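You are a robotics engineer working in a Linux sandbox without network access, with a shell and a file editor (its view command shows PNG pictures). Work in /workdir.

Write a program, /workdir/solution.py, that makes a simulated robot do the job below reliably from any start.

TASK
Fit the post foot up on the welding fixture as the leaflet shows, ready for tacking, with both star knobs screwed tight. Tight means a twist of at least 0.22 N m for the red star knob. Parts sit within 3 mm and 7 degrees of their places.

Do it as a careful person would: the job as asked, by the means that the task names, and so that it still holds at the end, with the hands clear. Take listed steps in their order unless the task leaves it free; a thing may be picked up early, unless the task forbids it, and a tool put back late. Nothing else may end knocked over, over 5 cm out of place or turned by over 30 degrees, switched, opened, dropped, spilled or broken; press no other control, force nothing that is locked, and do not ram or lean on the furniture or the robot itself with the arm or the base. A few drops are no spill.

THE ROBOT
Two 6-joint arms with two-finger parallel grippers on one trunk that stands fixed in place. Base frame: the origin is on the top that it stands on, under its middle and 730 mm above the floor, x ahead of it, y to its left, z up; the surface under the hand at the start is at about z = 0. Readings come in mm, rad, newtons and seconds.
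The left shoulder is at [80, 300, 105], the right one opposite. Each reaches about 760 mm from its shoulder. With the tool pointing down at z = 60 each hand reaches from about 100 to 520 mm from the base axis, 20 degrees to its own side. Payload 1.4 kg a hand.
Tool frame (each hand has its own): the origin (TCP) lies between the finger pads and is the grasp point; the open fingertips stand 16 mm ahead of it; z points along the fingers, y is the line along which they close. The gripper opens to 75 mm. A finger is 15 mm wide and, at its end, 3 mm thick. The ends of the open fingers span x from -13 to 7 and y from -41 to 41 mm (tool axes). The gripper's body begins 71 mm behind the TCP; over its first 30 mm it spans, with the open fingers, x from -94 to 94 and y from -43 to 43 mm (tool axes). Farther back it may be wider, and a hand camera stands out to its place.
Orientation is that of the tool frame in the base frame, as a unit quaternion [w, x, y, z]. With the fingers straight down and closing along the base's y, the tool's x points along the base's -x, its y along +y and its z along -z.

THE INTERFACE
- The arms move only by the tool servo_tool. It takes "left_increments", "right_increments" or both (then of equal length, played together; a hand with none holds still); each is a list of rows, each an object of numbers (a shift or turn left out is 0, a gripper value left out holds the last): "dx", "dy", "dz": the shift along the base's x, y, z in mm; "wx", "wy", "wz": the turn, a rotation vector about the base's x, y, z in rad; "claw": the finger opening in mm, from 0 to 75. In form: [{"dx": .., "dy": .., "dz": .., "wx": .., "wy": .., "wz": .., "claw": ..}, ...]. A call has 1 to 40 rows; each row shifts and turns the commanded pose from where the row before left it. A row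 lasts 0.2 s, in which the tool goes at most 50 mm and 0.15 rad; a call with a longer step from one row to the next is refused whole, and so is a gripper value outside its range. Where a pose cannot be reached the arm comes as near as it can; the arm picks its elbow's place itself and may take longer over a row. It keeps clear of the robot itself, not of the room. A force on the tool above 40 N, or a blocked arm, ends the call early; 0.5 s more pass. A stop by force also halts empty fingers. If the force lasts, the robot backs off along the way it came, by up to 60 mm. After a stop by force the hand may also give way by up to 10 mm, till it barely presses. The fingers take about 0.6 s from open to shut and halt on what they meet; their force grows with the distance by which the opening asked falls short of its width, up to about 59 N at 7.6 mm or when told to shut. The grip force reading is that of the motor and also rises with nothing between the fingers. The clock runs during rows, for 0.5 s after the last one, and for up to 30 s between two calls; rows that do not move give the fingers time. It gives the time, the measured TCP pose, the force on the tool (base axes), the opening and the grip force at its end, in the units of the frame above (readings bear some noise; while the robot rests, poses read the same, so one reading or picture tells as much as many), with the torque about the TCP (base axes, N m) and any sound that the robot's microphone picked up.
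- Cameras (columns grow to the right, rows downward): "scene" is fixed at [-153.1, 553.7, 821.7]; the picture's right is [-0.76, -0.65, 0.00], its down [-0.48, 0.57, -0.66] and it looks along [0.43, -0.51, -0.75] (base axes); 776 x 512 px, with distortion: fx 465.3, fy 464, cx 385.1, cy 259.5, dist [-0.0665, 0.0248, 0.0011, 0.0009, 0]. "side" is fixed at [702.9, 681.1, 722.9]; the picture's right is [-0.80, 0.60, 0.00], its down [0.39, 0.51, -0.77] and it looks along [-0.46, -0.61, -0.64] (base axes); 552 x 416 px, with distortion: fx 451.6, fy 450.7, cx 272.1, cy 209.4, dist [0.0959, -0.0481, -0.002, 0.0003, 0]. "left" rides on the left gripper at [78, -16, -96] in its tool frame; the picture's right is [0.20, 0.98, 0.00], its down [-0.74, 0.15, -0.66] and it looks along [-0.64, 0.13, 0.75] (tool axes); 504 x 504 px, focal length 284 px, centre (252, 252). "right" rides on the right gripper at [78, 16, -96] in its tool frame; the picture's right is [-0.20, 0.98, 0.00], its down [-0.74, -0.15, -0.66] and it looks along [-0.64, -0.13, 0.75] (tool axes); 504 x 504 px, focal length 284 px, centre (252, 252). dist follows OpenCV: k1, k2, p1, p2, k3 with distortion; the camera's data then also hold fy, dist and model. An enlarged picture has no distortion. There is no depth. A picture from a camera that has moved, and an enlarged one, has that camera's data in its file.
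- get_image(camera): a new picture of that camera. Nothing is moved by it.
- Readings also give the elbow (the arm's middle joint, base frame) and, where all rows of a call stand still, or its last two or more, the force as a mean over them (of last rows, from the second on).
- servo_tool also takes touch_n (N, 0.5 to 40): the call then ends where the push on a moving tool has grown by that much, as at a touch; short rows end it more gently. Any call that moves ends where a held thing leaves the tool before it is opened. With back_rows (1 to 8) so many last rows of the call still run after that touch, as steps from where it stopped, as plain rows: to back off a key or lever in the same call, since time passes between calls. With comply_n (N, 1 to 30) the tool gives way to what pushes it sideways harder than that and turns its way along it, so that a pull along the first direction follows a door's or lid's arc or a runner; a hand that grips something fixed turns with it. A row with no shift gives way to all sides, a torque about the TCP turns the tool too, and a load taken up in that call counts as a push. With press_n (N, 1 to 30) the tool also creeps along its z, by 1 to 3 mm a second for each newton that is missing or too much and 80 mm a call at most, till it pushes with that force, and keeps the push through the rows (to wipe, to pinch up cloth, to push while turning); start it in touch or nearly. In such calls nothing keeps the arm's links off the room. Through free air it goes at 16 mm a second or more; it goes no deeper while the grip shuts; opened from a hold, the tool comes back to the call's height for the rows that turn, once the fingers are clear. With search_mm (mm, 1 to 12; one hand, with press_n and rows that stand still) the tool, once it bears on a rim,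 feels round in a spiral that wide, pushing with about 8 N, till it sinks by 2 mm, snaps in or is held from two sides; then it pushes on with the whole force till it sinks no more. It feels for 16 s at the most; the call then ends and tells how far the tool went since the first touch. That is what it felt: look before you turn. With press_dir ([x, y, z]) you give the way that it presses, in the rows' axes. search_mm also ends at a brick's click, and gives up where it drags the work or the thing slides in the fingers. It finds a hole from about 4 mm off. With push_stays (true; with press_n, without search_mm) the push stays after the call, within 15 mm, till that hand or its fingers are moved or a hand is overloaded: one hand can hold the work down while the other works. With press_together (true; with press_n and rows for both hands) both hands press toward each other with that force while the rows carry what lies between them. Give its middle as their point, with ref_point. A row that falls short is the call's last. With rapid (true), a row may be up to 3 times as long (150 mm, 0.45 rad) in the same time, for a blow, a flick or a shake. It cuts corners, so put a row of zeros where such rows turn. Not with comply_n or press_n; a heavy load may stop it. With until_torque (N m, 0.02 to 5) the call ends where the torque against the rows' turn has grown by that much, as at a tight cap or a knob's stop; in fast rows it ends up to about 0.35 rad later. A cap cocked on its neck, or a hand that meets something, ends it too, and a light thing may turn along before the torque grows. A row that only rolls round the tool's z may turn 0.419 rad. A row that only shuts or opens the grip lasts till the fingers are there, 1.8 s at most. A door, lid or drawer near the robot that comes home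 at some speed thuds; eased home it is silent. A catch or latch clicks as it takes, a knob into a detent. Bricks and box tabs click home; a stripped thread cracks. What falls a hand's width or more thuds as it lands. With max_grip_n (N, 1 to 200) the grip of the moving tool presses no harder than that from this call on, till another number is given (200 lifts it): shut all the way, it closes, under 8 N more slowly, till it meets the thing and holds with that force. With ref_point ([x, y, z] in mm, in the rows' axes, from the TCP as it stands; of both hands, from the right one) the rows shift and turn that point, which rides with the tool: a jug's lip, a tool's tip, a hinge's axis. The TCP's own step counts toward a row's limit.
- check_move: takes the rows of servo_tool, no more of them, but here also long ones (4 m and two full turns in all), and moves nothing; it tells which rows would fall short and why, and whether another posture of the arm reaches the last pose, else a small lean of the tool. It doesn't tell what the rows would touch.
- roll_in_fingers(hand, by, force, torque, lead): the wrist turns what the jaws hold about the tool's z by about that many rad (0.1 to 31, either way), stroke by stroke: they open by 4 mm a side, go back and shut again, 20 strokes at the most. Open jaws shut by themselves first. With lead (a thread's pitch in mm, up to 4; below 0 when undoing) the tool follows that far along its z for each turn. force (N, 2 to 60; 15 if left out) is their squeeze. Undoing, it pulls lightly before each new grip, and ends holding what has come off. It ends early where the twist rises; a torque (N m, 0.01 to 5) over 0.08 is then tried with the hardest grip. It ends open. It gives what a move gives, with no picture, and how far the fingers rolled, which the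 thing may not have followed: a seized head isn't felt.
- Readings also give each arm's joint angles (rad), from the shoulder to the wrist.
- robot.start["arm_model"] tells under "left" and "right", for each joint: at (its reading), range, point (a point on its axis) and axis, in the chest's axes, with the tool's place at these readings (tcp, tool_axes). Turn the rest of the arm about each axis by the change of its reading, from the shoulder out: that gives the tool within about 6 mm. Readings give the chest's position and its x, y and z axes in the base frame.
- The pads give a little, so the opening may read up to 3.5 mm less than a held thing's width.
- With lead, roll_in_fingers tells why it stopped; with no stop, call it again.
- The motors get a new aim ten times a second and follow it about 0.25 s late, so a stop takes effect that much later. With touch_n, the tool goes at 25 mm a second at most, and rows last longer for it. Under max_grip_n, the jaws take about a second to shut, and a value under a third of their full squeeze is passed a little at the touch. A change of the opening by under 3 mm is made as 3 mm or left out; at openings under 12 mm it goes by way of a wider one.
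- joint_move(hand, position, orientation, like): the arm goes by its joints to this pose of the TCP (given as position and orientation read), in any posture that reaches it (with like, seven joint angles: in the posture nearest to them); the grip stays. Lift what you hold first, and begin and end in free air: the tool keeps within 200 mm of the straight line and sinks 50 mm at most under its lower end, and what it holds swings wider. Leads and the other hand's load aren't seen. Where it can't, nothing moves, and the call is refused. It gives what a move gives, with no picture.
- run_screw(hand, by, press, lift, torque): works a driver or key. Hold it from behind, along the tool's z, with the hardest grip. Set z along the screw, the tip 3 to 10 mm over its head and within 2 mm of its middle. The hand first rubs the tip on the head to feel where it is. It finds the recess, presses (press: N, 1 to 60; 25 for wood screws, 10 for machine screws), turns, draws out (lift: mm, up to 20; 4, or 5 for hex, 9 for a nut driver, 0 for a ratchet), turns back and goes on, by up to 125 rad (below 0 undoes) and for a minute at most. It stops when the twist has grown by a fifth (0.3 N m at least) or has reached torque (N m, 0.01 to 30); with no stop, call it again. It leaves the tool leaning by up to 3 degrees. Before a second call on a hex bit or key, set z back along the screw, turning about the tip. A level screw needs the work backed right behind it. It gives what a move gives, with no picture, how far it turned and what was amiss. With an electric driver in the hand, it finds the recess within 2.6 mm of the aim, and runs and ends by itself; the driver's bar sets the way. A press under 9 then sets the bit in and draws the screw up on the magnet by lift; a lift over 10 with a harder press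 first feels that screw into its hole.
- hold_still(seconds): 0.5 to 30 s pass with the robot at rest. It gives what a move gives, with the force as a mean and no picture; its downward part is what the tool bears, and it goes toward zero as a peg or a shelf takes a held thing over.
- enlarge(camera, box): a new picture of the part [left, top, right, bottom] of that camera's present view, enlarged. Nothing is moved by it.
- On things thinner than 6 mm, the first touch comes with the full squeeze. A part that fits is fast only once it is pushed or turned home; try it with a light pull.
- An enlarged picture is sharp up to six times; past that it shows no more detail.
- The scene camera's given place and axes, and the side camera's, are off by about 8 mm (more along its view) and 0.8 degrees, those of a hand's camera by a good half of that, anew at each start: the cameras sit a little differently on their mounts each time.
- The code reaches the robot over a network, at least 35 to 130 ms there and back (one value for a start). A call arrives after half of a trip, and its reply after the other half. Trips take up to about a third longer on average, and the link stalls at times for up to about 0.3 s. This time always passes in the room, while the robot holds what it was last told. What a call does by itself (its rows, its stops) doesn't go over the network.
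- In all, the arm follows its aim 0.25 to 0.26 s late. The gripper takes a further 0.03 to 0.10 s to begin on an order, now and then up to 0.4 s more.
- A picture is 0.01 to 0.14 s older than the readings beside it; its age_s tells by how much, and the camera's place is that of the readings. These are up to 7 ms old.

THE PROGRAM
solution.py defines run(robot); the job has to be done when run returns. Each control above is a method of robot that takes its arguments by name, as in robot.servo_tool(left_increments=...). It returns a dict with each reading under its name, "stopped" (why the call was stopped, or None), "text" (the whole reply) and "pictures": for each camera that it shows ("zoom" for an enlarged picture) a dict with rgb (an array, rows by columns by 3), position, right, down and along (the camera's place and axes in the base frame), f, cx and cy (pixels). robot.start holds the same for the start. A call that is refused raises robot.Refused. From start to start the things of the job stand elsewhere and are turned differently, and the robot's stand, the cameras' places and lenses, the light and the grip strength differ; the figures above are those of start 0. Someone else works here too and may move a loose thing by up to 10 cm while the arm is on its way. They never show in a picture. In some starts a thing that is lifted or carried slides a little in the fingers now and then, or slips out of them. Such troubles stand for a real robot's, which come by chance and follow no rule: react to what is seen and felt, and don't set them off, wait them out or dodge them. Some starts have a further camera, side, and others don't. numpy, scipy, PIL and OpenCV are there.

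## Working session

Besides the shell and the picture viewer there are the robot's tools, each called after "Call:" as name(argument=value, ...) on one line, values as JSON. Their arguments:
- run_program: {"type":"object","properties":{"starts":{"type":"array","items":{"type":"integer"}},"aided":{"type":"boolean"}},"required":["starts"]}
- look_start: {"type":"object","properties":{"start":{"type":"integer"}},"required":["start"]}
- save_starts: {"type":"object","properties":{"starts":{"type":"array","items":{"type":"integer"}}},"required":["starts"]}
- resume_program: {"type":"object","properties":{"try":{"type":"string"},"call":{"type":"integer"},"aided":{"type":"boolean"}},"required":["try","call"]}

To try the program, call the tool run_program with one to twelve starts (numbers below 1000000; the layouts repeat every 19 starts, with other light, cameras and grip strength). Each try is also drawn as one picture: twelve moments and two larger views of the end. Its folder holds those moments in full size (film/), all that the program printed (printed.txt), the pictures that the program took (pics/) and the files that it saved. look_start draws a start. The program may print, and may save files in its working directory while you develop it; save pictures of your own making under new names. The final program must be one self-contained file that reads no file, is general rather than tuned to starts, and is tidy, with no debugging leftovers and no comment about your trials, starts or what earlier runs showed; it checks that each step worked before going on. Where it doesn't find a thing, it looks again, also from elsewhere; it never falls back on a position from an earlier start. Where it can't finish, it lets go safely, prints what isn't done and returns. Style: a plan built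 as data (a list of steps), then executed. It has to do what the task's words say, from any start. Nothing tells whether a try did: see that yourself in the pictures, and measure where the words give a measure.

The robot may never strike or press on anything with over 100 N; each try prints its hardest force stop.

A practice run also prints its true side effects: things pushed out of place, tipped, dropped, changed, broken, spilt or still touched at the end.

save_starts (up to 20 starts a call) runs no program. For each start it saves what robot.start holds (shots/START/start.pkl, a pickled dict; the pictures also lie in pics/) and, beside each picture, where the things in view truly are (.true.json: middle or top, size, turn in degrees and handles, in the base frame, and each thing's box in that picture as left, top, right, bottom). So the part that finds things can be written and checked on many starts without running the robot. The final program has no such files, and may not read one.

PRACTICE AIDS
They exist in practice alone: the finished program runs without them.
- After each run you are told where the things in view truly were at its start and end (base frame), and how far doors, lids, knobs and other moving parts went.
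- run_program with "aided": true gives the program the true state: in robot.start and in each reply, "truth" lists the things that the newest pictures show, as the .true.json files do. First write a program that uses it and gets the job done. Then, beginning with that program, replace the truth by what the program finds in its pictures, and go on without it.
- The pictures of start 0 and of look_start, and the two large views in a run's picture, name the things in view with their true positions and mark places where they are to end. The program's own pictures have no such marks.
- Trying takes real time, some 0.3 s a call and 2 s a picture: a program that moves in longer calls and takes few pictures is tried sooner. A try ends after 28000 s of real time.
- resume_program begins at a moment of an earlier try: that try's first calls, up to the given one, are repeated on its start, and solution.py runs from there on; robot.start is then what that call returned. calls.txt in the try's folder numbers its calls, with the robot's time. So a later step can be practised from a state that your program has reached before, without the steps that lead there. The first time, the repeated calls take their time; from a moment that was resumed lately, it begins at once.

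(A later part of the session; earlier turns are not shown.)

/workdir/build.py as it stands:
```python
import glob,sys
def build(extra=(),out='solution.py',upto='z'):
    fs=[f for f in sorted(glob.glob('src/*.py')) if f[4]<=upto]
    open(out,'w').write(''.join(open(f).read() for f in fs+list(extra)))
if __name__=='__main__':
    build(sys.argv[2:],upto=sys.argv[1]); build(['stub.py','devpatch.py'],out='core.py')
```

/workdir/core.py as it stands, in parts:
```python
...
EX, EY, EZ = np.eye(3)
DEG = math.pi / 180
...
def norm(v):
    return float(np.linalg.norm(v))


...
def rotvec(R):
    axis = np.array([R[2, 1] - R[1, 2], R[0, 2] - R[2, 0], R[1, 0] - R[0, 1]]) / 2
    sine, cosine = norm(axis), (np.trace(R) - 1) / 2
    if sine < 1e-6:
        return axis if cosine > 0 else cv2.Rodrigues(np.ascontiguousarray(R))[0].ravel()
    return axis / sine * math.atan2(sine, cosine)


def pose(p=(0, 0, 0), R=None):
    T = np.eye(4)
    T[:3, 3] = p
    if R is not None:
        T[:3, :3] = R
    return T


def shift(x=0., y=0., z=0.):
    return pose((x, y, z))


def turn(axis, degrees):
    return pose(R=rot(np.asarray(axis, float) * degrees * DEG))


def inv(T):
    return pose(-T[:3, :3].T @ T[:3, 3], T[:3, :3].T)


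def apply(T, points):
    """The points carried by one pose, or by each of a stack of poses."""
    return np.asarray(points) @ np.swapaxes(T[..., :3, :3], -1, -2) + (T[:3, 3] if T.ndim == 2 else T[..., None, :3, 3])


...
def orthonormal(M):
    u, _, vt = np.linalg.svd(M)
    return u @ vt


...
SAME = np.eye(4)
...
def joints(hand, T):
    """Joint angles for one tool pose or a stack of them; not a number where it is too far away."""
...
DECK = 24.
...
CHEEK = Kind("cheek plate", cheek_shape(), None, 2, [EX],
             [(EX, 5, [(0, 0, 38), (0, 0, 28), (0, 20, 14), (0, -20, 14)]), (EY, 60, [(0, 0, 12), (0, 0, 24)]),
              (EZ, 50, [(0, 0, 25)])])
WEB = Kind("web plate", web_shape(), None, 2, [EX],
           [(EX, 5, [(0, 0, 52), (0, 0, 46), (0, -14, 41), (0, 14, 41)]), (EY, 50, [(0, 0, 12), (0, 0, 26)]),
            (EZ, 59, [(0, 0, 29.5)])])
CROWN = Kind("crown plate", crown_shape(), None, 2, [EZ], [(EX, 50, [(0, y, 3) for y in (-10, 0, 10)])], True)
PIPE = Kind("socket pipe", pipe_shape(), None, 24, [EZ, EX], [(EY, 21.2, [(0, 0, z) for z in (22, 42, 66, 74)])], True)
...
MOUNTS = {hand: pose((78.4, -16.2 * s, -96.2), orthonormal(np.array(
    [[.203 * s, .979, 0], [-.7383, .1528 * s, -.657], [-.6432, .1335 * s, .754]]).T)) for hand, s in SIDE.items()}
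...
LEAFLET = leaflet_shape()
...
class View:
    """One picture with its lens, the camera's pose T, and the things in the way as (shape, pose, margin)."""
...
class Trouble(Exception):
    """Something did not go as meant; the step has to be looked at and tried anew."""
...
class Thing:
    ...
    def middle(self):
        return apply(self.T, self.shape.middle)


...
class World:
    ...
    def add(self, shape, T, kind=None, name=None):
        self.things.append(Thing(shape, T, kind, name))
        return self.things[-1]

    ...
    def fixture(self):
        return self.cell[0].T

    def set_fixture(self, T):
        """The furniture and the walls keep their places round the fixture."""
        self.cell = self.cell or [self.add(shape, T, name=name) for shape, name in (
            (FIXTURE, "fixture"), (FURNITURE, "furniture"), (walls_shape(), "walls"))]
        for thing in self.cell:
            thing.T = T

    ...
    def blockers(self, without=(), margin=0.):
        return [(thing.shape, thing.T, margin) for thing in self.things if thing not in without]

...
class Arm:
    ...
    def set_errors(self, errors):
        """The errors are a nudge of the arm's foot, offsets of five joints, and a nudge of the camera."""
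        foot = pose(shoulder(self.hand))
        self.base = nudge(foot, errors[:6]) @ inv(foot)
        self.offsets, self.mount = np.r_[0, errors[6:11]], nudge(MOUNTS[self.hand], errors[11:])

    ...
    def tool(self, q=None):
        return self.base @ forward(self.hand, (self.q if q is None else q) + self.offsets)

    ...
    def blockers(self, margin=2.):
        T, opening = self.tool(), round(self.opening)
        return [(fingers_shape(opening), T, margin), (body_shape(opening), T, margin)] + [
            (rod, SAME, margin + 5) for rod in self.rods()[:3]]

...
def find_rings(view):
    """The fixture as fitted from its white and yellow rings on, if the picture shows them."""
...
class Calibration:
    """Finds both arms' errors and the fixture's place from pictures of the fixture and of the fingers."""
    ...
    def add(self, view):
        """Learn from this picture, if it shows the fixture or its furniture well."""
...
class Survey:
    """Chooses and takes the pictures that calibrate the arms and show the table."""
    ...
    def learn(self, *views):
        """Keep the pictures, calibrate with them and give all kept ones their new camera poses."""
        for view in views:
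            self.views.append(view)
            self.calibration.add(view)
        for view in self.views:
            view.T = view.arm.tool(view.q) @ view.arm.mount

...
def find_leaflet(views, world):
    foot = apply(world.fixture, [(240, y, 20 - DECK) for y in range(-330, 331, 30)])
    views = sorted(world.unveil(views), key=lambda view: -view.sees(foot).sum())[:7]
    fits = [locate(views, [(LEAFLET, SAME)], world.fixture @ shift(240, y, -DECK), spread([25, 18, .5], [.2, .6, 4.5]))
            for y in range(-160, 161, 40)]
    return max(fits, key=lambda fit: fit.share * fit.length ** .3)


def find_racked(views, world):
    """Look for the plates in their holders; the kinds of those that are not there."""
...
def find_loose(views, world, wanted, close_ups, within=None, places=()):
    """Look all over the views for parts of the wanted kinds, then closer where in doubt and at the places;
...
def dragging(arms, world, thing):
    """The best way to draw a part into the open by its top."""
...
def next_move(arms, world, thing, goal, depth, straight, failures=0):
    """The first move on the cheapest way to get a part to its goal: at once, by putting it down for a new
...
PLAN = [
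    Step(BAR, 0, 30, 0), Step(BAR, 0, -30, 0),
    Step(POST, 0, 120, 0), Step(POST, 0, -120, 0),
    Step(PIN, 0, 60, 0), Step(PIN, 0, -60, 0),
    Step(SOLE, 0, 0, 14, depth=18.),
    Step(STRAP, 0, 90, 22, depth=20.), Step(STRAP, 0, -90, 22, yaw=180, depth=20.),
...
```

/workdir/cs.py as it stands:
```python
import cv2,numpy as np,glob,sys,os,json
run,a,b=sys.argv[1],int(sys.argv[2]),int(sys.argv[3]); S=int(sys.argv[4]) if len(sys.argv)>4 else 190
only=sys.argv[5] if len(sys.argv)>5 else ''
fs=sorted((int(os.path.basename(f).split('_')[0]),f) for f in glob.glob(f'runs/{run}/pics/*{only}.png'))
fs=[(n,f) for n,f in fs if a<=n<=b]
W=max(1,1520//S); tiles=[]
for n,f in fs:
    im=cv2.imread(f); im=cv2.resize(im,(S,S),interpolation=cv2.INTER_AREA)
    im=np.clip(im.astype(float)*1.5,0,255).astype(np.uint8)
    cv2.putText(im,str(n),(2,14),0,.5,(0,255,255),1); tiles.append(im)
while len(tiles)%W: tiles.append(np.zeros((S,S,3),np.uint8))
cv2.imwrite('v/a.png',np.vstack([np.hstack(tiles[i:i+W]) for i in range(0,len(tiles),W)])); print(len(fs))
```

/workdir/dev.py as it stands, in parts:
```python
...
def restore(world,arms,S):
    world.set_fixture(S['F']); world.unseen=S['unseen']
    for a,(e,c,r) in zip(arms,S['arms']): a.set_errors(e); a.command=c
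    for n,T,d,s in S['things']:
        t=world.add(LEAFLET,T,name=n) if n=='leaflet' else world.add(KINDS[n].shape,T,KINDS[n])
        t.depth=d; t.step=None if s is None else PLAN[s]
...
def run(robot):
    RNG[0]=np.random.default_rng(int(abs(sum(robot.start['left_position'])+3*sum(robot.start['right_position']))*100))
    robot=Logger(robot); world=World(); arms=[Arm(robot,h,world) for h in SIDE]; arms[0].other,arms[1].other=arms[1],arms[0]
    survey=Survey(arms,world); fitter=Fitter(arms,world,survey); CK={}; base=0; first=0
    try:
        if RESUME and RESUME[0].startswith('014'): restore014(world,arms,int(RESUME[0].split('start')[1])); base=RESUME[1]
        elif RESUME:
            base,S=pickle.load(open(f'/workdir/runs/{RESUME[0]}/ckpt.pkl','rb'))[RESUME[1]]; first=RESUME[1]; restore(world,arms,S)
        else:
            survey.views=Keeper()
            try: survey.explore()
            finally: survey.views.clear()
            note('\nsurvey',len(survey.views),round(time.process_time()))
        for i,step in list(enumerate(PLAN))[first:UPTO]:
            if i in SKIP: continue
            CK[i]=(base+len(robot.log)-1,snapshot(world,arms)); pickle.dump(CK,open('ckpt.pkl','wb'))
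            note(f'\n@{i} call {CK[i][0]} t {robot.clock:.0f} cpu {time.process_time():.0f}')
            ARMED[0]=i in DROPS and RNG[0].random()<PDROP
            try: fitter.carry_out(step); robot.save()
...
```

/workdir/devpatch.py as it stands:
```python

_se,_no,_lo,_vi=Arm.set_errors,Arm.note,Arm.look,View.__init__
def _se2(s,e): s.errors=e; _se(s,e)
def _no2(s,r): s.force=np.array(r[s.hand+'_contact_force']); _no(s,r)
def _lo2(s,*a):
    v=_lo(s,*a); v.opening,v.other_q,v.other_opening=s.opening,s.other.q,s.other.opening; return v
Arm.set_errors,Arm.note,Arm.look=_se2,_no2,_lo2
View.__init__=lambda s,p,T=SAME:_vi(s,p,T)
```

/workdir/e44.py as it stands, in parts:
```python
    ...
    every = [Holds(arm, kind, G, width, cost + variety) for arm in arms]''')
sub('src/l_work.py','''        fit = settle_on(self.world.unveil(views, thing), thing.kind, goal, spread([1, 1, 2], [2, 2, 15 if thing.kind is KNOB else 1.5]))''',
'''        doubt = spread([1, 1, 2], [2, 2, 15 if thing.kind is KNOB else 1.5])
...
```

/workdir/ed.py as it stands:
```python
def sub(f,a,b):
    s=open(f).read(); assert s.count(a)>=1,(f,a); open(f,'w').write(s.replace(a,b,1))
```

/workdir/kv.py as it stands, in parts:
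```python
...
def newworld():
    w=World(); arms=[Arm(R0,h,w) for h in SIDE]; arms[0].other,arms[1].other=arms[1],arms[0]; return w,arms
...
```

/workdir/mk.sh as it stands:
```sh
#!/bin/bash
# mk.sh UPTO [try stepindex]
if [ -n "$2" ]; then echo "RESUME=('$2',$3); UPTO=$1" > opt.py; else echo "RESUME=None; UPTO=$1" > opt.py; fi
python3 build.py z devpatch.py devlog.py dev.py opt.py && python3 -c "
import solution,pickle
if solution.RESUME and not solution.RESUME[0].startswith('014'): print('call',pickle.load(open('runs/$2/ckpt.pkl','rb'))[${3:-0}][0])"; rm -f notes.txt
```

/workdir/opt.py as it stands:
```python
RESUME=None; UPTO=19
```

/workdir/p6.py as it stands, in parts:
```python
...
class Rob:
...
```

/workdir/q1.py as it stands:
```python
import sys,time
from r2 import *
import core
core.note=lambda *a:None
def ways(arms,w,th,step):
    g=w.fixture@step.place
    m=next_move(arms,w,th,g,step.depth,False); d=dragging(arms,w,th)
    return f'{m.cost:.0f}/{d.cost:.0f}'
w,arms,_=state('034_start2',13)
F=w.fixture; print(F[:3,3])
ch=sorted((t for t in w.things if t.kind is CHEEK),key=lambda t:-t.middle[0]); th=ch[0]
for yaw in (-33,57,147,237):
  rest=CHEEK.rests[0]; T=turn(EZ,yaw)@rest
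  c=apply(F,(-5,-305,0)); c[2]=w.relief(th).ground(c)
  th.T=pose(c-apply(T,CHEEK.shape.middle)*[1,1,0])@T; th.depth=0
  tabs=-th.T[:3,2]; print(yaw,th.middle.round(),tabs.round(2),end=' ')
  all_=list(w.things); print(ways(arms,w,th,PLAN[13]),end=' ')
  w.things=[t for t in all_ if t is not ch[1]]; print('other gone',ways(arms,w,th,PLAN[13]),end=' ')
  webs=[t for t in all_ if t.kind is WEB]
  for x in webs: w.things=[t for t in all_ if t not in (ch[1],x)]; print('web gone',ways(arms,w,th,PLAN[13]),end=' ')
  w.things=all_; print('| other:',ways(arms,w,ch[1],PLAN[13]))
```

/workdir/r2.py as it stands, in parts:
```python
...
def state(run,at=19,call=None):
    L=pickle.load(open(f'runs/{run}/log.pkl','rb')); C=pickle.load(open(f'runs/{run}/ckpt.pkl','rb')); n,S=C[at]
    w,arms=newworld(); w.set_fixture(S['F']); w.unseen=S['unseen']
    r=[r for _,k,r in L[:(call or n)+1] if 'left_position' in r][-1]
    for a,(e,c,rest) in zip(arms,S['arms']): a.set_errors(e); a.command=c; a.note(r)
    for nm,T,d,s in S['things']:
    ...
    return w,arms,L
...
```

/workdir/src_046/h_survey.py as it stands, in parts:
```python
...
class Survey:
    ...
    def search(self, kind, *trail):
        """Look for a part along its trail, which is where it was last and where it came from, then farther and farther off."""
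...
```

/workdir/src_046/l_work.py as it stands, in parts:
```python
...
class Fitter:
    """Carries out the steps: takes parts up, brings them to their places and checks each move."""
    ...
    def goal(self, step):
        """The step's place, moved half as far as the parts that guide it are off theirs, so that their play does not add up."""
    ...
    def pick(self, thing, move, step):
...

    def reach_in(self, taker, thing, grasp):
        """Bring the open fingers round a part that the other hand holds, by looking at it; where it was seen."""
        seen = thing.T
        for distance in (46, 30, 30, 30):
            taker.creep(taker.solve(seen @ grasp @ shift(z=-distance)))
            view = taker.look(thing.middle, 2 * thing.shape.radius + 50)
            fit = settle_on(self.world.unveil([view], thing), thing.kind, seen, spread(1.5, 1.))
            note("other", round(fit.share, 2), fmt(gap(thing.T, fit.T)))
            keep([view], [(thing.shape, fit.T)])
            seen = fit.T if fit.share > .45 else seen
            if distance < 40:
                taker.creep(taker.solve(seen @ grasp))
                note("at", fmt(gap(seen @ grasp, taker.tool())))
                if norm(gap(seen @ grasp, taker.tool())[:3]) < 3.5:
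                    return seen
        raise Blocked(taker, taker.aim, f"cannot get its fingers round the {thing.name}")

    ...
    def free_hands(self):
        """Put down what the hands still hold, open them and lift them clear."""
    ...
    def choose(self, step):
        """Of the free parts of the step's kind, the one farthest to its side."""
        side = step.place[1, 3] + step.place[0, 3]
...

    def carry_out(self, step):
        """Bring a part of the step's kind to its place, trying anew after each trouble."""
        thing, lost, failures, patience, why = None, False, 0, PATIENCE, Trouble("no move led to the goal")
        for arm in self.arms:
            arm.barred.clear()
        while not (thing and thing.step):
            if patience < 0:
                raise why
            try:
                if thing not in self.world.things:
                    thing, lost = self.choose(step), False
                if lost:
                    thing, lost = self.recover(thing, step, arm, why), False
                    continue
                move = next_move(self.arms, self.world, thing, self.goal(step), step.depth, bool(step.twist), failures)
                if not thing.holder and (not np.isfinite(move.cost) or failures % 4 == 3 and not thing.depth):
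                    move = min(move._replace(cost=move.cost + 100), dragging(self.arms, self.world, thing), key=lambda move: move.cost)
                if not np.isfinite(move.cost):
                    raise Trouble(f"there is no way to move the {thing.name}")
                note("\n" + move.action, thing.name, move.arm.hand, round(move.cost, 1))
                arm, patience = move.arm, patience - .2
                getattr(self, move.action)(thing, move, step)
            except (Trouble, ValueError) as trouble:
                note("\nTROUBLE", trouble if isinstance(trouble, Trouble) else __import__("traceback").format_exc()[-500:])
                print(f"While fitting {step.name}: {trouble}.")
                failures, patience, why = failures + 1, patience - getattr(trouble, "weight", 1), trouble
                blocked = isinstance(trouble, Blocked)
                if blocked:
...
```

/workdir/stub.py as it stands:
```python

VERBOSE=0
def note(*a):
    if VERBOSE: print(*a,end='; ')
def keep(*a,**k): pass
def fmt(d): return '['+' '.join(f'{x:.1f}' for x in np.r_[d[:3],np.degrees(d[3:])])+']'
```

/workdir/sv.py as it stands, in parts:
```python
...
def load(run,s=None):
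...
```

```bash
cd /workdir && python3 - <<'E'
import glob,pickle
out={}
for f in sorted(glob.glob('runs/*/ckpt.pkl')):
    C=pickle.load(open(f,'rb'))
    if 13 in C and 15 in C: out[int(f.split('start')[1].split('/')[0])%19]=f.split('/')[1]
print(out); open('good.txt','w').write(repr(out))
E
r=$(python3 -c "print(eval(open('good.txt').read())[2])"); sed -i "s/034_start2/$r/" q1.py; time python3 q1.py
```

```text
{0: '037_start0', 7: '041_start102', 8: '041_start103', 9: '041_start104', 10: '041_start105', 12: '041_start107', 13: '041_start108', 14: '041_start109', 16: '045_start9668', 17: '037_start17', 18: '040_start56', 6: '041_start101', 1: '039_start20', 2: '039_start21', 3: '045_start60', 4: '040_start42', 5: '041_start100', 11: '041_start106', 15: '039_start34'}
[ 298.36980177 -170.03745288   24.        ]
-33 [ 288. -475.   20.] [ 0.84 -0.54 -0.  ] inf/inf other gone inf/1 web gone 15/1 web gone 20/1 | other: 1/inf
57 [ 288. -475.   20.] [ 0.54  0.84 -0.  ] inf/inf other gone inf/1 web gone 20/1 web gone 15/1 | other: 1/inf
147 [ 288. -475.   20.] [-0.84  0.54 -0.  ] inf/inf other gone inf/1 web gone 15/1 web gone 20/1 | other: 1/inf
237 [ 288. -475.   20.] [-0.54 -0.84 -0.  ] inf/inf other gone inf/1 web gone inf/1 web gone 15/1 | other: 1/inf
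real	1m7.485s
user	1m7.231s
sys	0m0.087s
```

```bash
cd /workdir && python3 - <<'E'
from ed import sub
sub('src/l_work.py','''    def carry_out(self, step):''','''    def move_for(self, thing, step, failures):
        """The next move that brings the part nearer to the step's place."""
        move = next_move(self.arms, self.world, thing, self.goal(step), step.depth, bool(step.twist), failures)
        if not thing.holder and (not np.isfinite(move.cost) or failures % 4 == 3 and not thing.depth):
            move = min(move._replace(cost=move.cost + 100), dragging(self.arms, self.world, thing), key=lambda move: move.cost)
        return move

    def way_round(self, thing, step):
        """For a part that is hemmed in: its twin and the move for that, or else a loose neighbour and the move to lay it aside."""
        def distance(other):
            return norm(other.middle - thing.middle) - other.shape.radius - thing.shape.radius - 1000 * (other.kind is thing.kind)

        loose = [other for other in self.world.things if other.kind and not other.step and other is not thing]
        for other in sorted(loose, key=distance) if not thing.holder else ():
            if distance(other) < 25:
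                move = self.move_for(other, next(own for own in [step] + PLAN if own.kind is other.kind), 0)
                if np.isfinite(move.cost) and other.kind is thing.kind:
                    return other, move
                if np.isfinite(move.cost) and move.action == "pick":
                    return thing, move._replace(action="lay_aside", more=other)
        raise Trouble(f"there is no way to move the {thing.name}")

    def carry_out(self, step):''')
sub('src/l_work.py','''                move = next_move(self.arms, self.world, thing, self.goal(step), step.depth, bool(step.twist), failures)
                if not thing.holder and (not np.isfinite(move.cost) or failures % 4 == 3 and not thing.depth):
                    move = min(move._replace(cost=move.cost + 100), dragging(self.arms, self.world, thing), key=lambda move: move.cost)
                if not np.isfinite(move.cost):
                    raise Trouble(f"there is no way to move the {thing.name}")
''','''                move = self.move_for(thing, step, failures)
                if not np.isfinite(move.cost):
                    thing, move = self.way_round(thing, step)
''')
sub('src/l_work.py','''    def reach_in(self''','''    def lay_aside(self, thing, move, step):
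        """Take a neighbour of the part to a free spot, and see how it lies there."""
        other = move.more
        self.pick(other, move, step)
        if other.holder:
            self.free_hands()
            self.world.things.remove(other)
            self.survey.search(other.kind, other.middle)

    def reach_in(self''')
E
sed -n 1,94p src/h_survey.py | sed -n '50,94p'; cat kv.py | head -30; cat runs/046_start135/pics/004_left.json; grep -n "MOUNTS =" -A4 src/*.py; grep -n "class View" -A14 src/e_vision.py
```

```text
    uv = view.pixels(np.c_[spots.real, spots.imag, np.full(len(spots), DECK)])
    T = shift(centre.real, centre.imag, DECK) @ turn(EZ, np.angle(factor, deg=True))
    T, covariance = resect(view, RINGS[near], uv, T, spread([40, 40, 25], 3.5))
    rough = locate([view], LANDMARKS[:1], T, 2 * covariance + spread(.7, .2), tries=5)
    return refine([view], LANDMARKS, rough.T, rough.T, 2 * covariance, (4, 3))


class Calibration:
    """Finds both arms' errors and the fixture's place from pictures of the fixture and of the fingers."""

    def __init__(self, arms, world):
        self.arms, self.world, self.first = arms, world, world.fixture
        self.sightings, self.count = [], len(ERROR_SPREAD)
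        self.prior = np.diag(1 / np.r_[ERROR_SPREAD, ERROR_SPREAD, 40, 40, .2] ** 2)
        self.x, self.covariance = np.zeros(len(self.prior)), np.linalg.inv(self.prior)

    def jacobian(self, arm, q):
        """The camera's pose, and its nudge against the fixture for each unknown."""
        camera, own = arm.camera_jacobian(q)
        J, first = np.zeros((6, len(self.x))), self.arms.index(arm) * self.count
        J[:, first:first + self.count] = own
        J[:, -3:] = -lever(camera[:3, 3] - self.world.fixture[:3, 3])[:, [0, 1, 5]]
        return camera, J

    def doubt(self, arm, q):
        J = self.jacobian(arm, q)[1]
        return J @ self.covariance @ J.T + CAMERA_NOISE

    def add(self, view):
        """Learn from this picture, if it shows the fixture or its furniture well."""
        F = self.world.fixture
        A = lever(F[:3, 3] - view.eye)
        doubt = A @ self.doubt(view.arm, view.q) @ A.T
        fit = find_rings(view) if np.trace(doubt[:2, :2]) > 20 else Fit(F)
        if fit.share < .6 and np.trace(doubt[:2, :2]) < 200:
            fit = locate([view], LANDMARKS, F, 2 * doubt)
        if fit.share < .6 or fit.length < 450:
            return False
        information = A.T @ fit.information @ A
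        self.sightings.append((view.arm, view.q, inv(fit.T) @ view.T,
                               np.linalg.solve(np.eye(6) + information @ CAMERA_NOISE, information)))
        self.solve()
        return True

    def solve(self):
from dbg import *
KINDS={k.name:k for k in (BAR,POST,PIN,SOLE,STRAP,KNOB,GUSSET,CHEEK,WEB,CROWN,PIPE)}
class R0: start=pickle.load(open('shots/0/start.pkl','rb'))
def mkview(d,arms,key='jpg'):
    T=d['T']; v=View(dict(rgb=cv2.imdecode(d[key],1) if key in d else cv2.imread(d['file']),f=d['f'],cx=d['c'][0]+.5,cy=d['c'][1]+.5,position=T[:3,3],right=T[:3,0],down=T[:3,1],along=T[:3,2]))
    a=arms[d['hand']=='right']
    if 'errors' in d: a.set_errors(d['errors'][0]); a.other.set_errors(d['errors'][1])
    a.q,a.other.q,a.opening,a.other.opening=d['q'],d['oq'],d['op'],d['oop']
    v.arm=a; v.q=d['q']; v.hands=v.blockers=a.blockers()+a.other.blockers(6); v.d=d; return v
def newworld():
    w=World(); arms=[Arm(R0,h,w) for h in SIDE]; arms[0].other,arms[1].other=arms[1],arms[0]; return w,arms
def kept(run,ids=None):
    K=pickle.load(open(f'runs/{run}/kept.pkl','rb')); w,arms=newworld()
    return [mkview(dict(K[i],file=f'runs/{run}/raw{i:03d}.png'),arms) for i in (range(len(K)) if ids is None else ids)]
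{"position": [132.0, 214.1, 246.3], "right": [0.5043, 0.8635, -0.0006], "down": [0.6546, -0.3819, 0.6525], "along": [0.5632, -0.3295, -0.7579], "f": 283.9, "cx": 252.0, "cy": 252.0, "age_s": 0.044}src/d_parts.py:175:MOUNTS = {hand: pose((78.4, -16.2 * s, -96.2), orthonormal(np.array(
src/d_parts.py-176-    [[.203 * s, .979, 0], [-.7383, .1528 * s, -.657], [-.6432, .1335 * s, .754]]).T)) for hand, s in SIDE.items()}
src/d_parts.py-177-
src/d_parts.py-178-
src/d_parts.py-179-@functools.lru_cache(None)
15:class View:
16-    """One picture with its lens, the camera's pose T, and the things in the way as (shape, pose, margin)."""
17-
18-    def __init__(self, picture, T):
19-        self.rgb, self.f = np.ascontiguousarray(picture["rgb"], np.uint8), float(picture["f"])
20-        self.centre = np.array([picture["cx"], picture["cy"]], float) - .5
21-        self.T, self.size, self.blockers, self.bare = T, np.array(self.rgb.shape[1::-1]), [], None
22-
23-    @property
24-    def eye(self):
25-        return self.T[:3, 3]
26-
27-    def pixels(self, points):
28-        local = self.T[:3, :3].T @ (points.reshape(-1, 3) - self.eye).T
29-        uv = local[:2] * (self.f / np.maximum(local[2], 1e-3)) + self.centre[:, None]
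```

```bash
cd /workdir && python3 cs.py 046_start135 630 680 250; sed -n 575,615p runs/046_start135/calls.txt | tr '\n' ';'; ls runs/046_start135/pics | grep png | sort -n | head -40 | tr '\n' ' '
```

```text
20
575 1792.8 s enlarge;576 1801.3 s servo_tool;577 1802.5 s servo_tool;578 1802.6 s enlarge;579 1811.2 s servo_tool;580 1817.1 s servo_tool;581 1817.2 s enlarge;582 1842.6 s servo_tool;583 1847.8 s servo_tool;584 1847.8 s enlarge;585 1853.2 s servo_tool;586 1853.3 s enlarge;587 1859.5 s servo_tool;588 1859.5 s enlarge;589 1882.6 s servo_tool;590 1882.7 s enlarge;591 1889.7 s servo_tool;592 1889.7 s enlarge;593 1895.1 s servo_tool;594 1895.2 s enlarge;595 1923.5 s servo_tool;596 1925.3 s servo_tool;597 1925.3 s get_image;598 1931.9 s servo_tool;599 1932.0 s get_image;600 1938.6 s servo_tool;601 1938.6 s get_image;602 1947.2 s servo_tool;603 1951.6 s servo_tool;604 1951.6 s get_image;605 1962.9 s servo_tool;606 1968.3 s servo_tool;607 1968.4 s enlarge;608 1975.5 s servo_tool;609 1975.6 s enlarge;610 1984.2 s servo_tool;611 1990.2 s servo_tool;612 1990.2 s enlarge;613 2017.3 s servo_tool;614 2017.3 s get_image;615 2023.9 s servo_tool;000_left.png 000_right.png 000_scene.png 000_side.png 004_left.png 008_right.png 012_left.png 015_left.png 019_left.png 023_left.png 026_left.png 031_left.png 034_left.png 039_right.png 043_right.png 048_right.png 052_right.png 056_right.png 060_right.png 066_left.png 068_left.png 071_left.png 073_left.png 077_left.png 079_left.png 082_left.png 087_right.png 091_right.png 093_right.png 097_right.png 099_right.png 102_right.png 105_right.png 108_right.png 111_right.png 115_right.png 117_right.png 121_right.png 124_left.png 129_right.png 
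```

View /workdir/v/a.png

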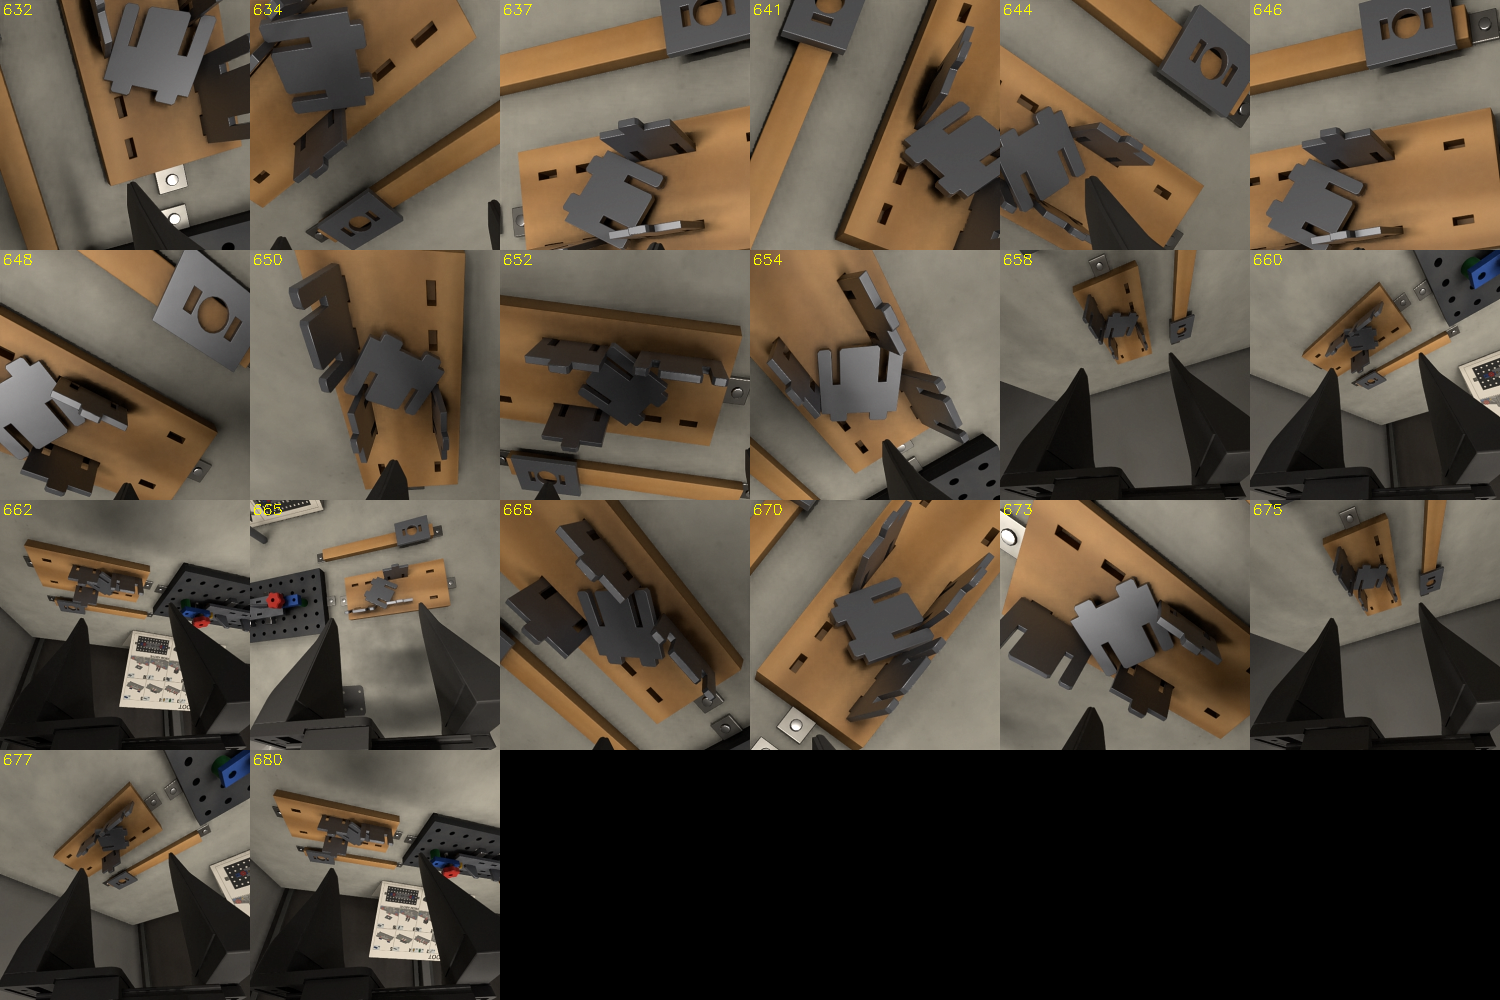

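```bash
cd /workdir && python3 build.py z && cp solution_046.py solution.py && cat > q2.py <<'E'
import sys,os,json,glob
from r2 import *
import core
core.note=lambda *a:None
run='046_start135'
w,arms=newworld(); S=Survey(arms,w)
fs=sorted((int(os.path.basename(f).split('_')[0]),f) for f in glob.glob(f'runs/{run}/pics/*.png') if 'left' in f or 'right' in f)
def view(f):
    j=json.load(open(f[:-3]+'json')); a=arms['right' in os.path.basename(f)]
    cam=pose(j['position'],orthonormal(np.array([j['right'],j['down'],j['along']]).T))
    a.q=joints(a.hand,cam@inv(MOUNTS[a.hand])); a.opening=75; a.other.q=a.other.home
    v=View(dict(j,rgb=cv2.imread(f)[:,:,::-1]),a.tool()@a.mount); v.arm,v.q=a,a.q; v.hands=v.blockers=a.blockers()+a.other.blockers(3.); return v
for n,f in fs:
    if not 0<n<=129: continue
    v=view(f)
    if S.calibration is None:
        fit=find_rings(v); print(n,fit.share)
        if fit.share<=.6: continue
        w.set_fixture(shift(*fit.T[:2,3],DECK)@turn(EZ,rotvec(fit.T[:3,:3])[2]/DEG)); S.calibration=Calibration(arms,w)
    S.learn(v)
print(len(S.calibration.sightings),w.fixture[:3,3])
w.add(LEAFLET,find_leaflet(S.views,w).T,name='leaflet'); print(find_racked(S.views,w))
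print(find_loose(S.views,w,[PIPE],lambda *a:[]))
F=w.fixture; things=[('leaflet',next(t.T for t in w.things if t.name=='leaflet'),0,None)]
for i,st in enumerate(PLAN[:13]): things.append((st.kind.name,(shift(0,.5,0) if i>=6 else SAME)@F@st.place,st.depth,i))
for t in w.things:
    if t.kind in (WEB,CROWN,PIPE) or t.kind is CHEEK and t.middle[0]<F[0,3]: things.append((t.name,t.T,t.depth,None)); print(t.name,t.middle.round())
pickle.dump({13:(0,dict(F=F,unseen=60.,arms=[(a.errors,None,None) for a in arms],things=things))},open(f'runs/{run}/ckpt.pkl','wb'))
E
python3 q2.py; grep -n "" runs/046_start135/calls.txt | sed -n '615,640p' | cut -d: -f2 | tr '\n' ';'
```

```text
4 0.0
8 0.9145973044444757
22 [ 298.11271748 -170.4429567    24.        ]
[]
[]
crown plate [ 410. -564.   19.]
cheek plate [ 261. -435.   39.]
web plate [ 259. -512.   36.]
web plate [ 315. -514.   36.]
socket pipe [ 501. -173.   42.]
615 2023.9 s servo_tool;616 2024.0 s get_image;617 2030.6 s servo_tool;618 2030.7 s get_image;619 2039.2 s servo_tool;620 2043.6 s servo_tool;621 2043.7 s get_image;622 2055.2 s servo_tool;623 2060.8 s servo_tool;624 2060.8 s enlarge;625 2068.0 s servo_tool;626 2068.1 s enlarge;627 2076.7 s servo_tool;628 2082.4 s servo_tool;629 2082.5 s enlarge;630 2109.3 s servo_tool;631 2109.4 s get_image;632 2115.9 s servo_tool;633 2116.0 s get_image;634 2122.6 s servo_tool;635 2122.7 s get_image;636 2131.3 s servo_tool;637 2135.7 s servo_tool;638 2135.8 s get_image;639 2147.5 s servo_tool;640 2153.1 s servo_tool;
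```

```bash
cd /workdir && python3 - <<'E'
s=open('/workdir/dev_plain.py').read()
s=s.replace("a.set_errors(e); a.command=c","a.set_errors(e); a.command=a.reading if c is None else c")
s=s.replace("first=RESUME[1]; restore(world,arms,S)","""first=RESUME[1]; restore(world,arms,S)
            lying=survey.search(CHEEK,apply(world.fixture,(10,-285,40)),apply(world.fixture,(23,-265,15))); choose=fitter.choose
            def once(step): fitter.choose=choose; return lying
            fitter.choose=once""")
open('/workdir/dev.py','w').write(s)
E
./mk.sh 19 046_start135 13
```

```text
call 0
```

Call:
resume_program(try="046_start135", call=616, aided=true)

```text
start 135: the program ran to its end; ended at 3076 s after 282 calls; force stops 0; side effects: none; picture: runs/047_start135/film.png
truly, at the start (base frame, mm): slotted sole plate middle [420.0, -420.0, 18.0], turned -90.0 degrees; crown plate middle [424.0, -555.0, 17.0], turned -89.0 degrees; socket pipe middle [507.0, -164.0, 43.0], turned -97.0 degrees; rest bar middle [487.0, 96.0, 14.0], turned 41.0 degrees; locating pin middle [190.0, 242.0, 24.0], turned 152.0 degrees; heel post middle [427.0, 279.0, 21.0], turned 147.0 degrees; clamp strap middle [185.0, -3.0, 6.0], turned -30.0 degrees; cheek plate middle [272.0, -430.0, 40.0], turned -90.0 degrees; web plate middle [272.0, -508.0, 36.0], turned -90.0 degrees; rest bar middle [140.0, -111.0, 14.0], turned 154.0 degrees; locating pin middle [398.0, 336.0, 24.0], turned -141.0 degrees; heel post middle [104.0, 40.0, 21.0], turned 171.0 degrees; clamp strap middle [136.0, 124.0, 6.0], turned -4.0 degrees; gusset plate middle [328.0, -579.0, 31.0], turned -90.0 degrees; cheek plate middle [328.0, -430.0, 40.0], turned -90.0 degrees; web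 plate middle [328.0, -508.0, 36.0], turned -90.0 degrees
truly, at the end (base frame, mm): slotted sole plate middle [305.0, -164.0, 42.0], turned 90.0 degrees; crown plate middle [305.0, -164.0, 99.0], turned 91.0 degrees; socket pipe middle [306.0, -164.0, 88.0], turned -84.0 degrees; rest bar middle [305.0, -135.0, 24.0], turned 90.0 degrees; locating pin middle [305.0, -225.0, 35.0], turned 101.0 degrees; heel post middle [305.0, -45.0, 32.0], turned 56.0 degrees; clamp strap middle [306.0, -264.0, 52.0], turned -90.0 degrees; gusset plate middle [306.0, -198.0, 58.0], turned -90.0 degrees; cheek plate middle [320.0, -164.0, 67.0], turned 90.0 degrees; web plate middle [305.0, -181.0, 75.0], turned -180.0 degrees; rest bar middle [305.0, -195.0, 25.0], turned 90.0 degrees; locating pin middle [305.0, -105.0, 35.0], turned 102.0 degrees; heel post middle [305.0, -285.0, 32.0], turned 4.0 degrees; clamp strap middle [306.0, -65.0, 52.0], turned 90.0 degrees; gusset plate middle [305.0, -130.0, 58.0], turned 90.0 degrees; cheek plate middle [290.0, -164.0, 67.0], turned 90.0 degrees
While fitting the cheek plate at (15, 0): the cheek plate does not show where it was.
While fitting the cheek plate at (-15, 0): the right hand missed the cheek plate.
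While fitting the cheek plate at (-15, 0): the right arm was stopped in row 29 (right hand): the held thing left the tool; the commanded pose is now the measured one.
```

```bash
cd /workdir; awk '/^@13/,/^@16/' runs/047_start135/notes.txt | sed 's/#[0-9]*; //g; s/bear [0-9. ]*; //g' | cut -c1-420
```

```text
@13 call 21 t 2113 cpu 22; 
pick cheek plate right 1.1; seen 0.18 193 [1.3 0.9 -0.1 0.1 1.2 0.6]; 
TROUBLE the cheek plate does not show where it was; sits 0.15 490 [2.0 -1.3 -0.2 1.8 3.0 2.2]; still web plate 0.68; still web plate 0.69; still cheek plate 0.61; patch 9 [ 256. -428.   27.] plate -0.16; patch 12 [ 288. -387.   13.] plate -0.2; closer all cheek plate [ 261. -435.   21.] 0.72 0.83; found cheek plate [ 254. -434.   39.] 0.97; 
pick cheek plate right 1.2; seen 0.75 923 [0.4 -1.1 0.4 -0.4 0.2 -0.4]; grip -0.4 [-0.7 0.6 -1.0 -0.3 -0.1 0.0]; 
seat cheek plate right 0.2; narrow/wide 0.7 0.68; load 0.7 840 [1.0 0.0 -0.2 -0.1 0.3 0.3]; dip [0. 0.] [-2.  -0.6 -0.5] -0.5; dip [0. 0.] [-1.5  0.4 -0.9] -0.9; dip [0. 0.] [ 0.5  0.5 -7.4] -7.4; down -0.1 [-0.2 -0.2 -0.4]; sits 0.62 781 [-0.1 0.9 0.0 -0.2 -0.2 0.2]; 
@14 call 71 t 2304 cpu 47; 
pick cheek plate right 20.3; seen 0.36 245 [-1.6 -0.4 0.2 1.7 1.0 4.4]; grip -5.0 [-0.9 -3.0 0.3 -11.4 -0.3 -0.0]; 
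TROUBLE the right hand missed the cheek plate; still web plate 0.69; still web plate 0.51; patch 41 [ 260. -472.   27.] plate 0.47; patch 27 [ 297. -499.   27.] plate -0.29; patch 8 [ 282. -441.   27.] plate -0.24; patch 6 [ 312. -458.   27.] plate -0.2; patch 12 [ 346. -564.    9.] plate -0.18; patch 8 [ 289. -383.   14.] plate -0.33; closer all cheek plate [ 287. -477.   21.] 0.83 0.91; found cheek plate [ 287. -47
drag cheek plate right 1.1; dragged [ 2.1 -1.9  4.2] [ 5.8 -9.7  0.4]; still web plate 0.59; still web plate 0.52; patch 63 [ 258. -450.   27.] plate 0.58; closer all cheek plate [ 285. -451.   21.] 0.86 0.93; found cheek plate [ 284. -452.   20.] -0.0; 
pick cheek plate right 15.2; seen 0.84 1040 [0.6 0.9 -0.0 -0.0 0.0 0.3]; grip -0.5 [0.1 0.5 0.2 -0.1 -0.1 0.0]; 
hand_over cheek plate right 12.2; STOP stopped in row 29 (right hand): the held thing left the tool; the commanded pose is now the measured one; SHORT []; 
TROUBLE the right arm was stopped in row 29 (right hand): the held thing left the tool; the commanded pose is now the measured one; still socket pipe 0.71; patch 216 [ 452. -283.    9.] plate 0.14; patch 8 [ 508. -199.    9.] plate -0.25; closer all cheek plate [ 358. -213.   24.] 0.19 0.07; closer all cheek plate [ 341. -270.   24.] 0.33 0.33; closer all cheek plate [ 323. -328.   24.] 0.16 0.2; closer all cheek pla
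pick cheek plate right 15.4; seen 0.77 1173 [1.4 -1.0 1.5 -0.3 -0.3 -0.3]; grip -0.8 [1.0 -0.9 1.1 0.0 0.1 0.1]; 
hand_over cheek plate right 12.4; narrow/wide 0.82 0.82; load 0.82 1147 [-0.6 0.2 0.1 -0.0 -0.1 0.2]; other 0.63 [0.7 -2.5 0.5 -0.4 0.1 0.7]; other 0.68 [2.2 -1.8 0.4 -0.3 0.1 0.8]; at [-0.2 -0.5 0.0 0.1 0.0 -0.1]; grip -0.4 [-0.2 0.4 -0.3 -0.0 -0.1 -0.0]; 
seat cheek plate left 1.8; narrow/wide 0.61 0.61; load 0.61 766 [1.1 0.3 -1.4 0.3 0.0 0.5]; dip [0. 0.] [ 0.6  0.1 -6.8] -6.8; down 0.4 [ 1.3 -1.  -0.4]; sits 0.68 1311 [0.0 0.6 -0.0 0.2 -0.2 0.5]; 
@15 call 203 t 2874 cpu 167; 
pick web plate right 1.1; seen 0.77 732 [-0.0 -1.8 0.6 -0.7 6.0 -0.6]; grip -0.4 [-0.7 0.4 -0.1 -0.0 -0.1 -0.1]; 
seat web plate right 0.3; narrow/wide 0.74 0.73; load 0.74 1308 [0.1 0.0 -1.0 -0.1 1.2 -0.6]; dip [0. 0.] [ -2.1   0.6 -10.4] -10.4; down 0.6 [-0.2  0.2 -1.7]; sits 0.67 948 [-0.4 0.5 -0.3 0.6 -0.2 0.5]; 
@16 call 221 t 2923 cpu 169; 
```

View /workdir/runs/047_start135/film.png

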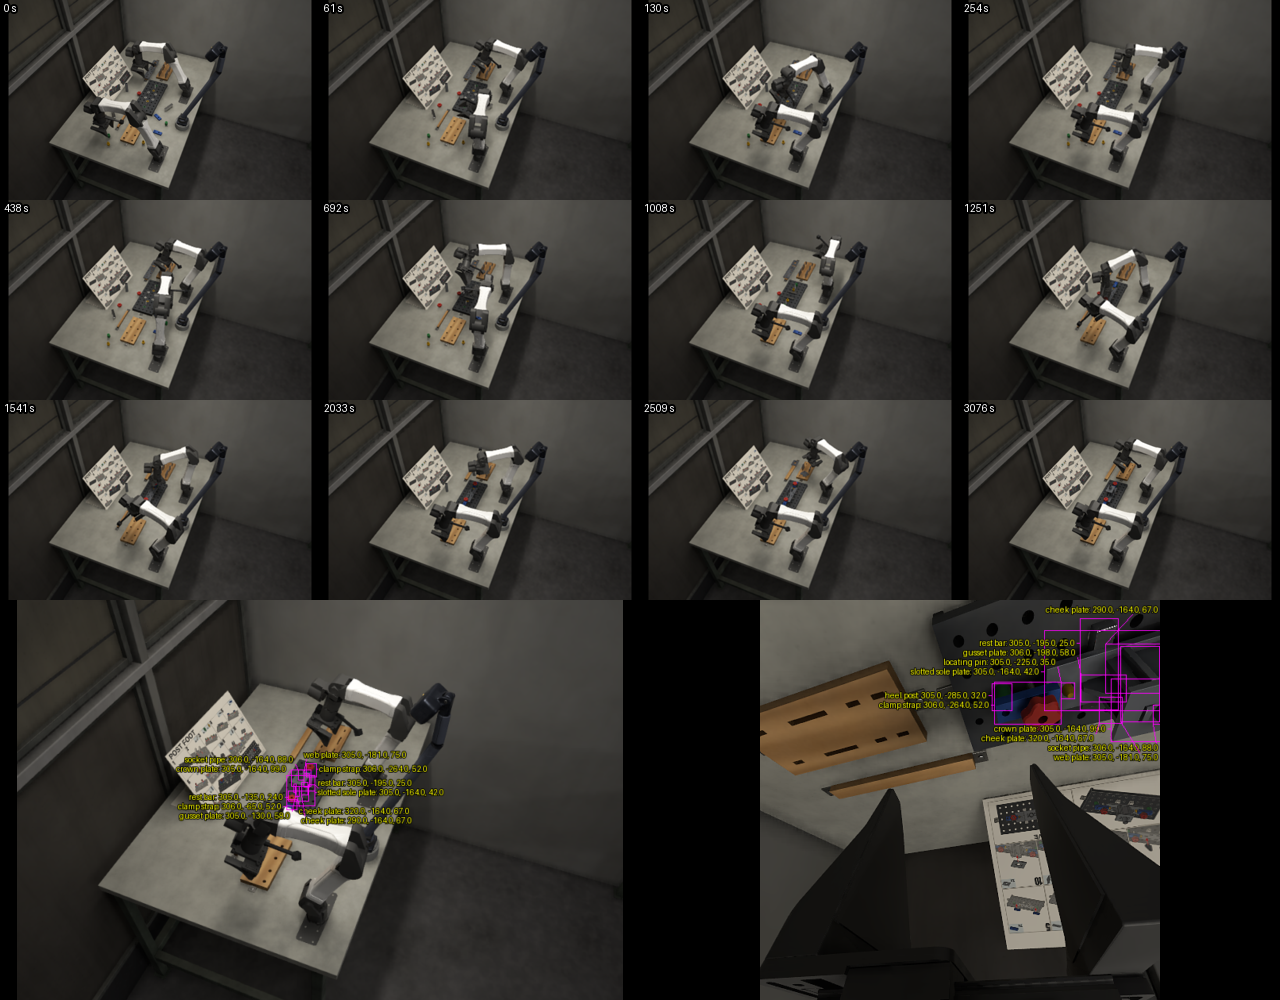

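```bash
cd /workdir && cp dev_plain.py dev.py && python3 - <<'E'
from ed import sub
sub('src/l_work.py','''        self.pick(other, move, step)
        if other.holder:
            self.free_hands()
            self.world.things.remove(other)
            self.survey.search(other.kind, other.middle)
''','''        try:
            self.pick(other, move, step)
        finally:
            self.free_hands()
            self.world.things.remove(other)
            self.survey.search(other.kind, other.middle, other.origin)
''')
sub('src/l_work.py','def way_round(self, thing, step):','def way_round(self, thing, step, failures):')
sub('src/l_work.py','self.way_round(thing, step)','self.way_round(thing, step, failures)')
sub('src/l_work.py','''"""For a part that is hemmed in: its twin and the move for that, or else a loose neighbour and the move to lay it aside."""''','''"""For a part that is hemmed in: its twin and the move for that or, as a last resort, the move to lay a neighbour aside."""''')
sub('src/l_work.py','''if np.isfinite(move.cost) and move.action == "pick":''','''if np.isfinite(move.cost) and move.action == "pick" and failures > 2:''')
E
python3 build.py z; python3 - <<'E'
s=open('/workdir/p6.py').read().split('for s in eval(sys.argv[1]):')[0]+'''
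w,arms,_=state('039_start21',14); rob=Rob(arms); F=Fitter(arms,w,Survey(arms,w))
for a in arms: a.robot=rob
th=F.choose(PLAN[14]); T=turn(EZ,57)@CHEEK.rests[0]; c=apply(w.fixture,(-5,-305,0)); c[2]=18
th.T=pose(c-apply(T,CHEEK.shape.middle)*[1,1,0])@T; th.depth=0
t=time.time(); th2,m=F.way_round(th,PLAN[14],3); print(m.action,m.more.name,m.more.middle.round(),th2 is th)
o=m.more; F.survey.search=lambda kind,*trail: print('search',kind.name,[p.round() for p in trail])
getattr(F,m.action)(th,m,PLAN[14]); print(o.holder,[a.load for a in arms],rob.n,time.time()-t)
try: F.way_round(th,PLAN[14],0)
except Trouble as e: print(e)
'''
open('/workdir/q3.py','w').write(s)
E
timeout 200 python3 q3.py; python3 final.py && python3 -c "import solution" && diff solution_046.py solution.py; cp solution.py solution_048.py; cp -r src src_048
```

```text
lay_aside web plate [ 315. -513.   36.] True
search web plate [array([171.,  10.,  32.]), array([ 315., -513.,   36.])]
None [None, None] 8 0.6225676536560059
there is no way to move the cheek plate
2582 lines, longest 135
2403a2404,2413
>     def lay_aside(self, thing, move, step):
>         """Take a neighbour of the part to a free spot, and see how it lies there."""
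>         other = move.more
>         try:
>             self.pick(other, move, step)
>         finally:
>             self.free_hands()
>             self.world.things.remove(other)
>             self.survey.search(other.kind, other.middle, other.origin)
> 
2489a2500,2521
>     def move_for(self, thing, step, failures):
>         """The next move that brings the part nearer to the step's place."""
>         move = next_move(self.arms, self.world, thing, self.goal(step), step.depth, bool(step.twist), failures)
>         if not thing.holder and (not np.isfinite(move.cost) or failures % 4 == 3 and not thing.depth):
>             move = min(move._replace(cost=move.cost + 100), dragging(self.arms, self.world, thing), key=lambda move: move.cost)
>         return move
> 
>     def way_round(self, thing, step, failures):
>         """For a part that is hemmed in: its twin and the move for that or, as a last resort, the move to lay a neighbour aside."""
>         def distance(other):
>             return norm(other.middle - thing.middle) - other.shape.radius - thing.shape.radius - 1000 * (other.kind is thing.kind)
> 
>         loose = [other for other in self.world.things if other.kind and not other.step and other is not thing]
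>         for other in sorted(loose, key=distance) if not thing.holder else ():
>             if distance(other) < 25:
>                 move = self.move_for(other, next(own for own in [step] + PLAN if own.kind is other.kind), 0)
>                 if np.isfinite(move.cost) and other.kind is thing.kind:
>                     return other, move
>                 if np.isfinite(move.cost) and move.action == "pick" and failures > 2:
>                     return thing, move._replace(action="lay_aside", more=other)
>         raise Trouble(f"there is no way to move the {thing.name}")
> 
2504,2506c2536
<                 move = next_move(self.arms, self.world, thing, self.goal(step), step.depth, bool(step.twist), failures)
<                 if not thing.holder and (not np.isfinite(move.cost) or failures % 4 == 3 and not thing.depth):
<                     move = min(move._replace(cost=move.cost + 100), dragging(self.arms, self.world, thing), key=lambda move: move.cost)
---
>                 move = self.move_for(thing, step, failures)
2508c2538
<                     raise Trouble(f"there is no way to move the {thing.name}")
---
>                     thing, move = self.way_round(thing, step, failures)
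```

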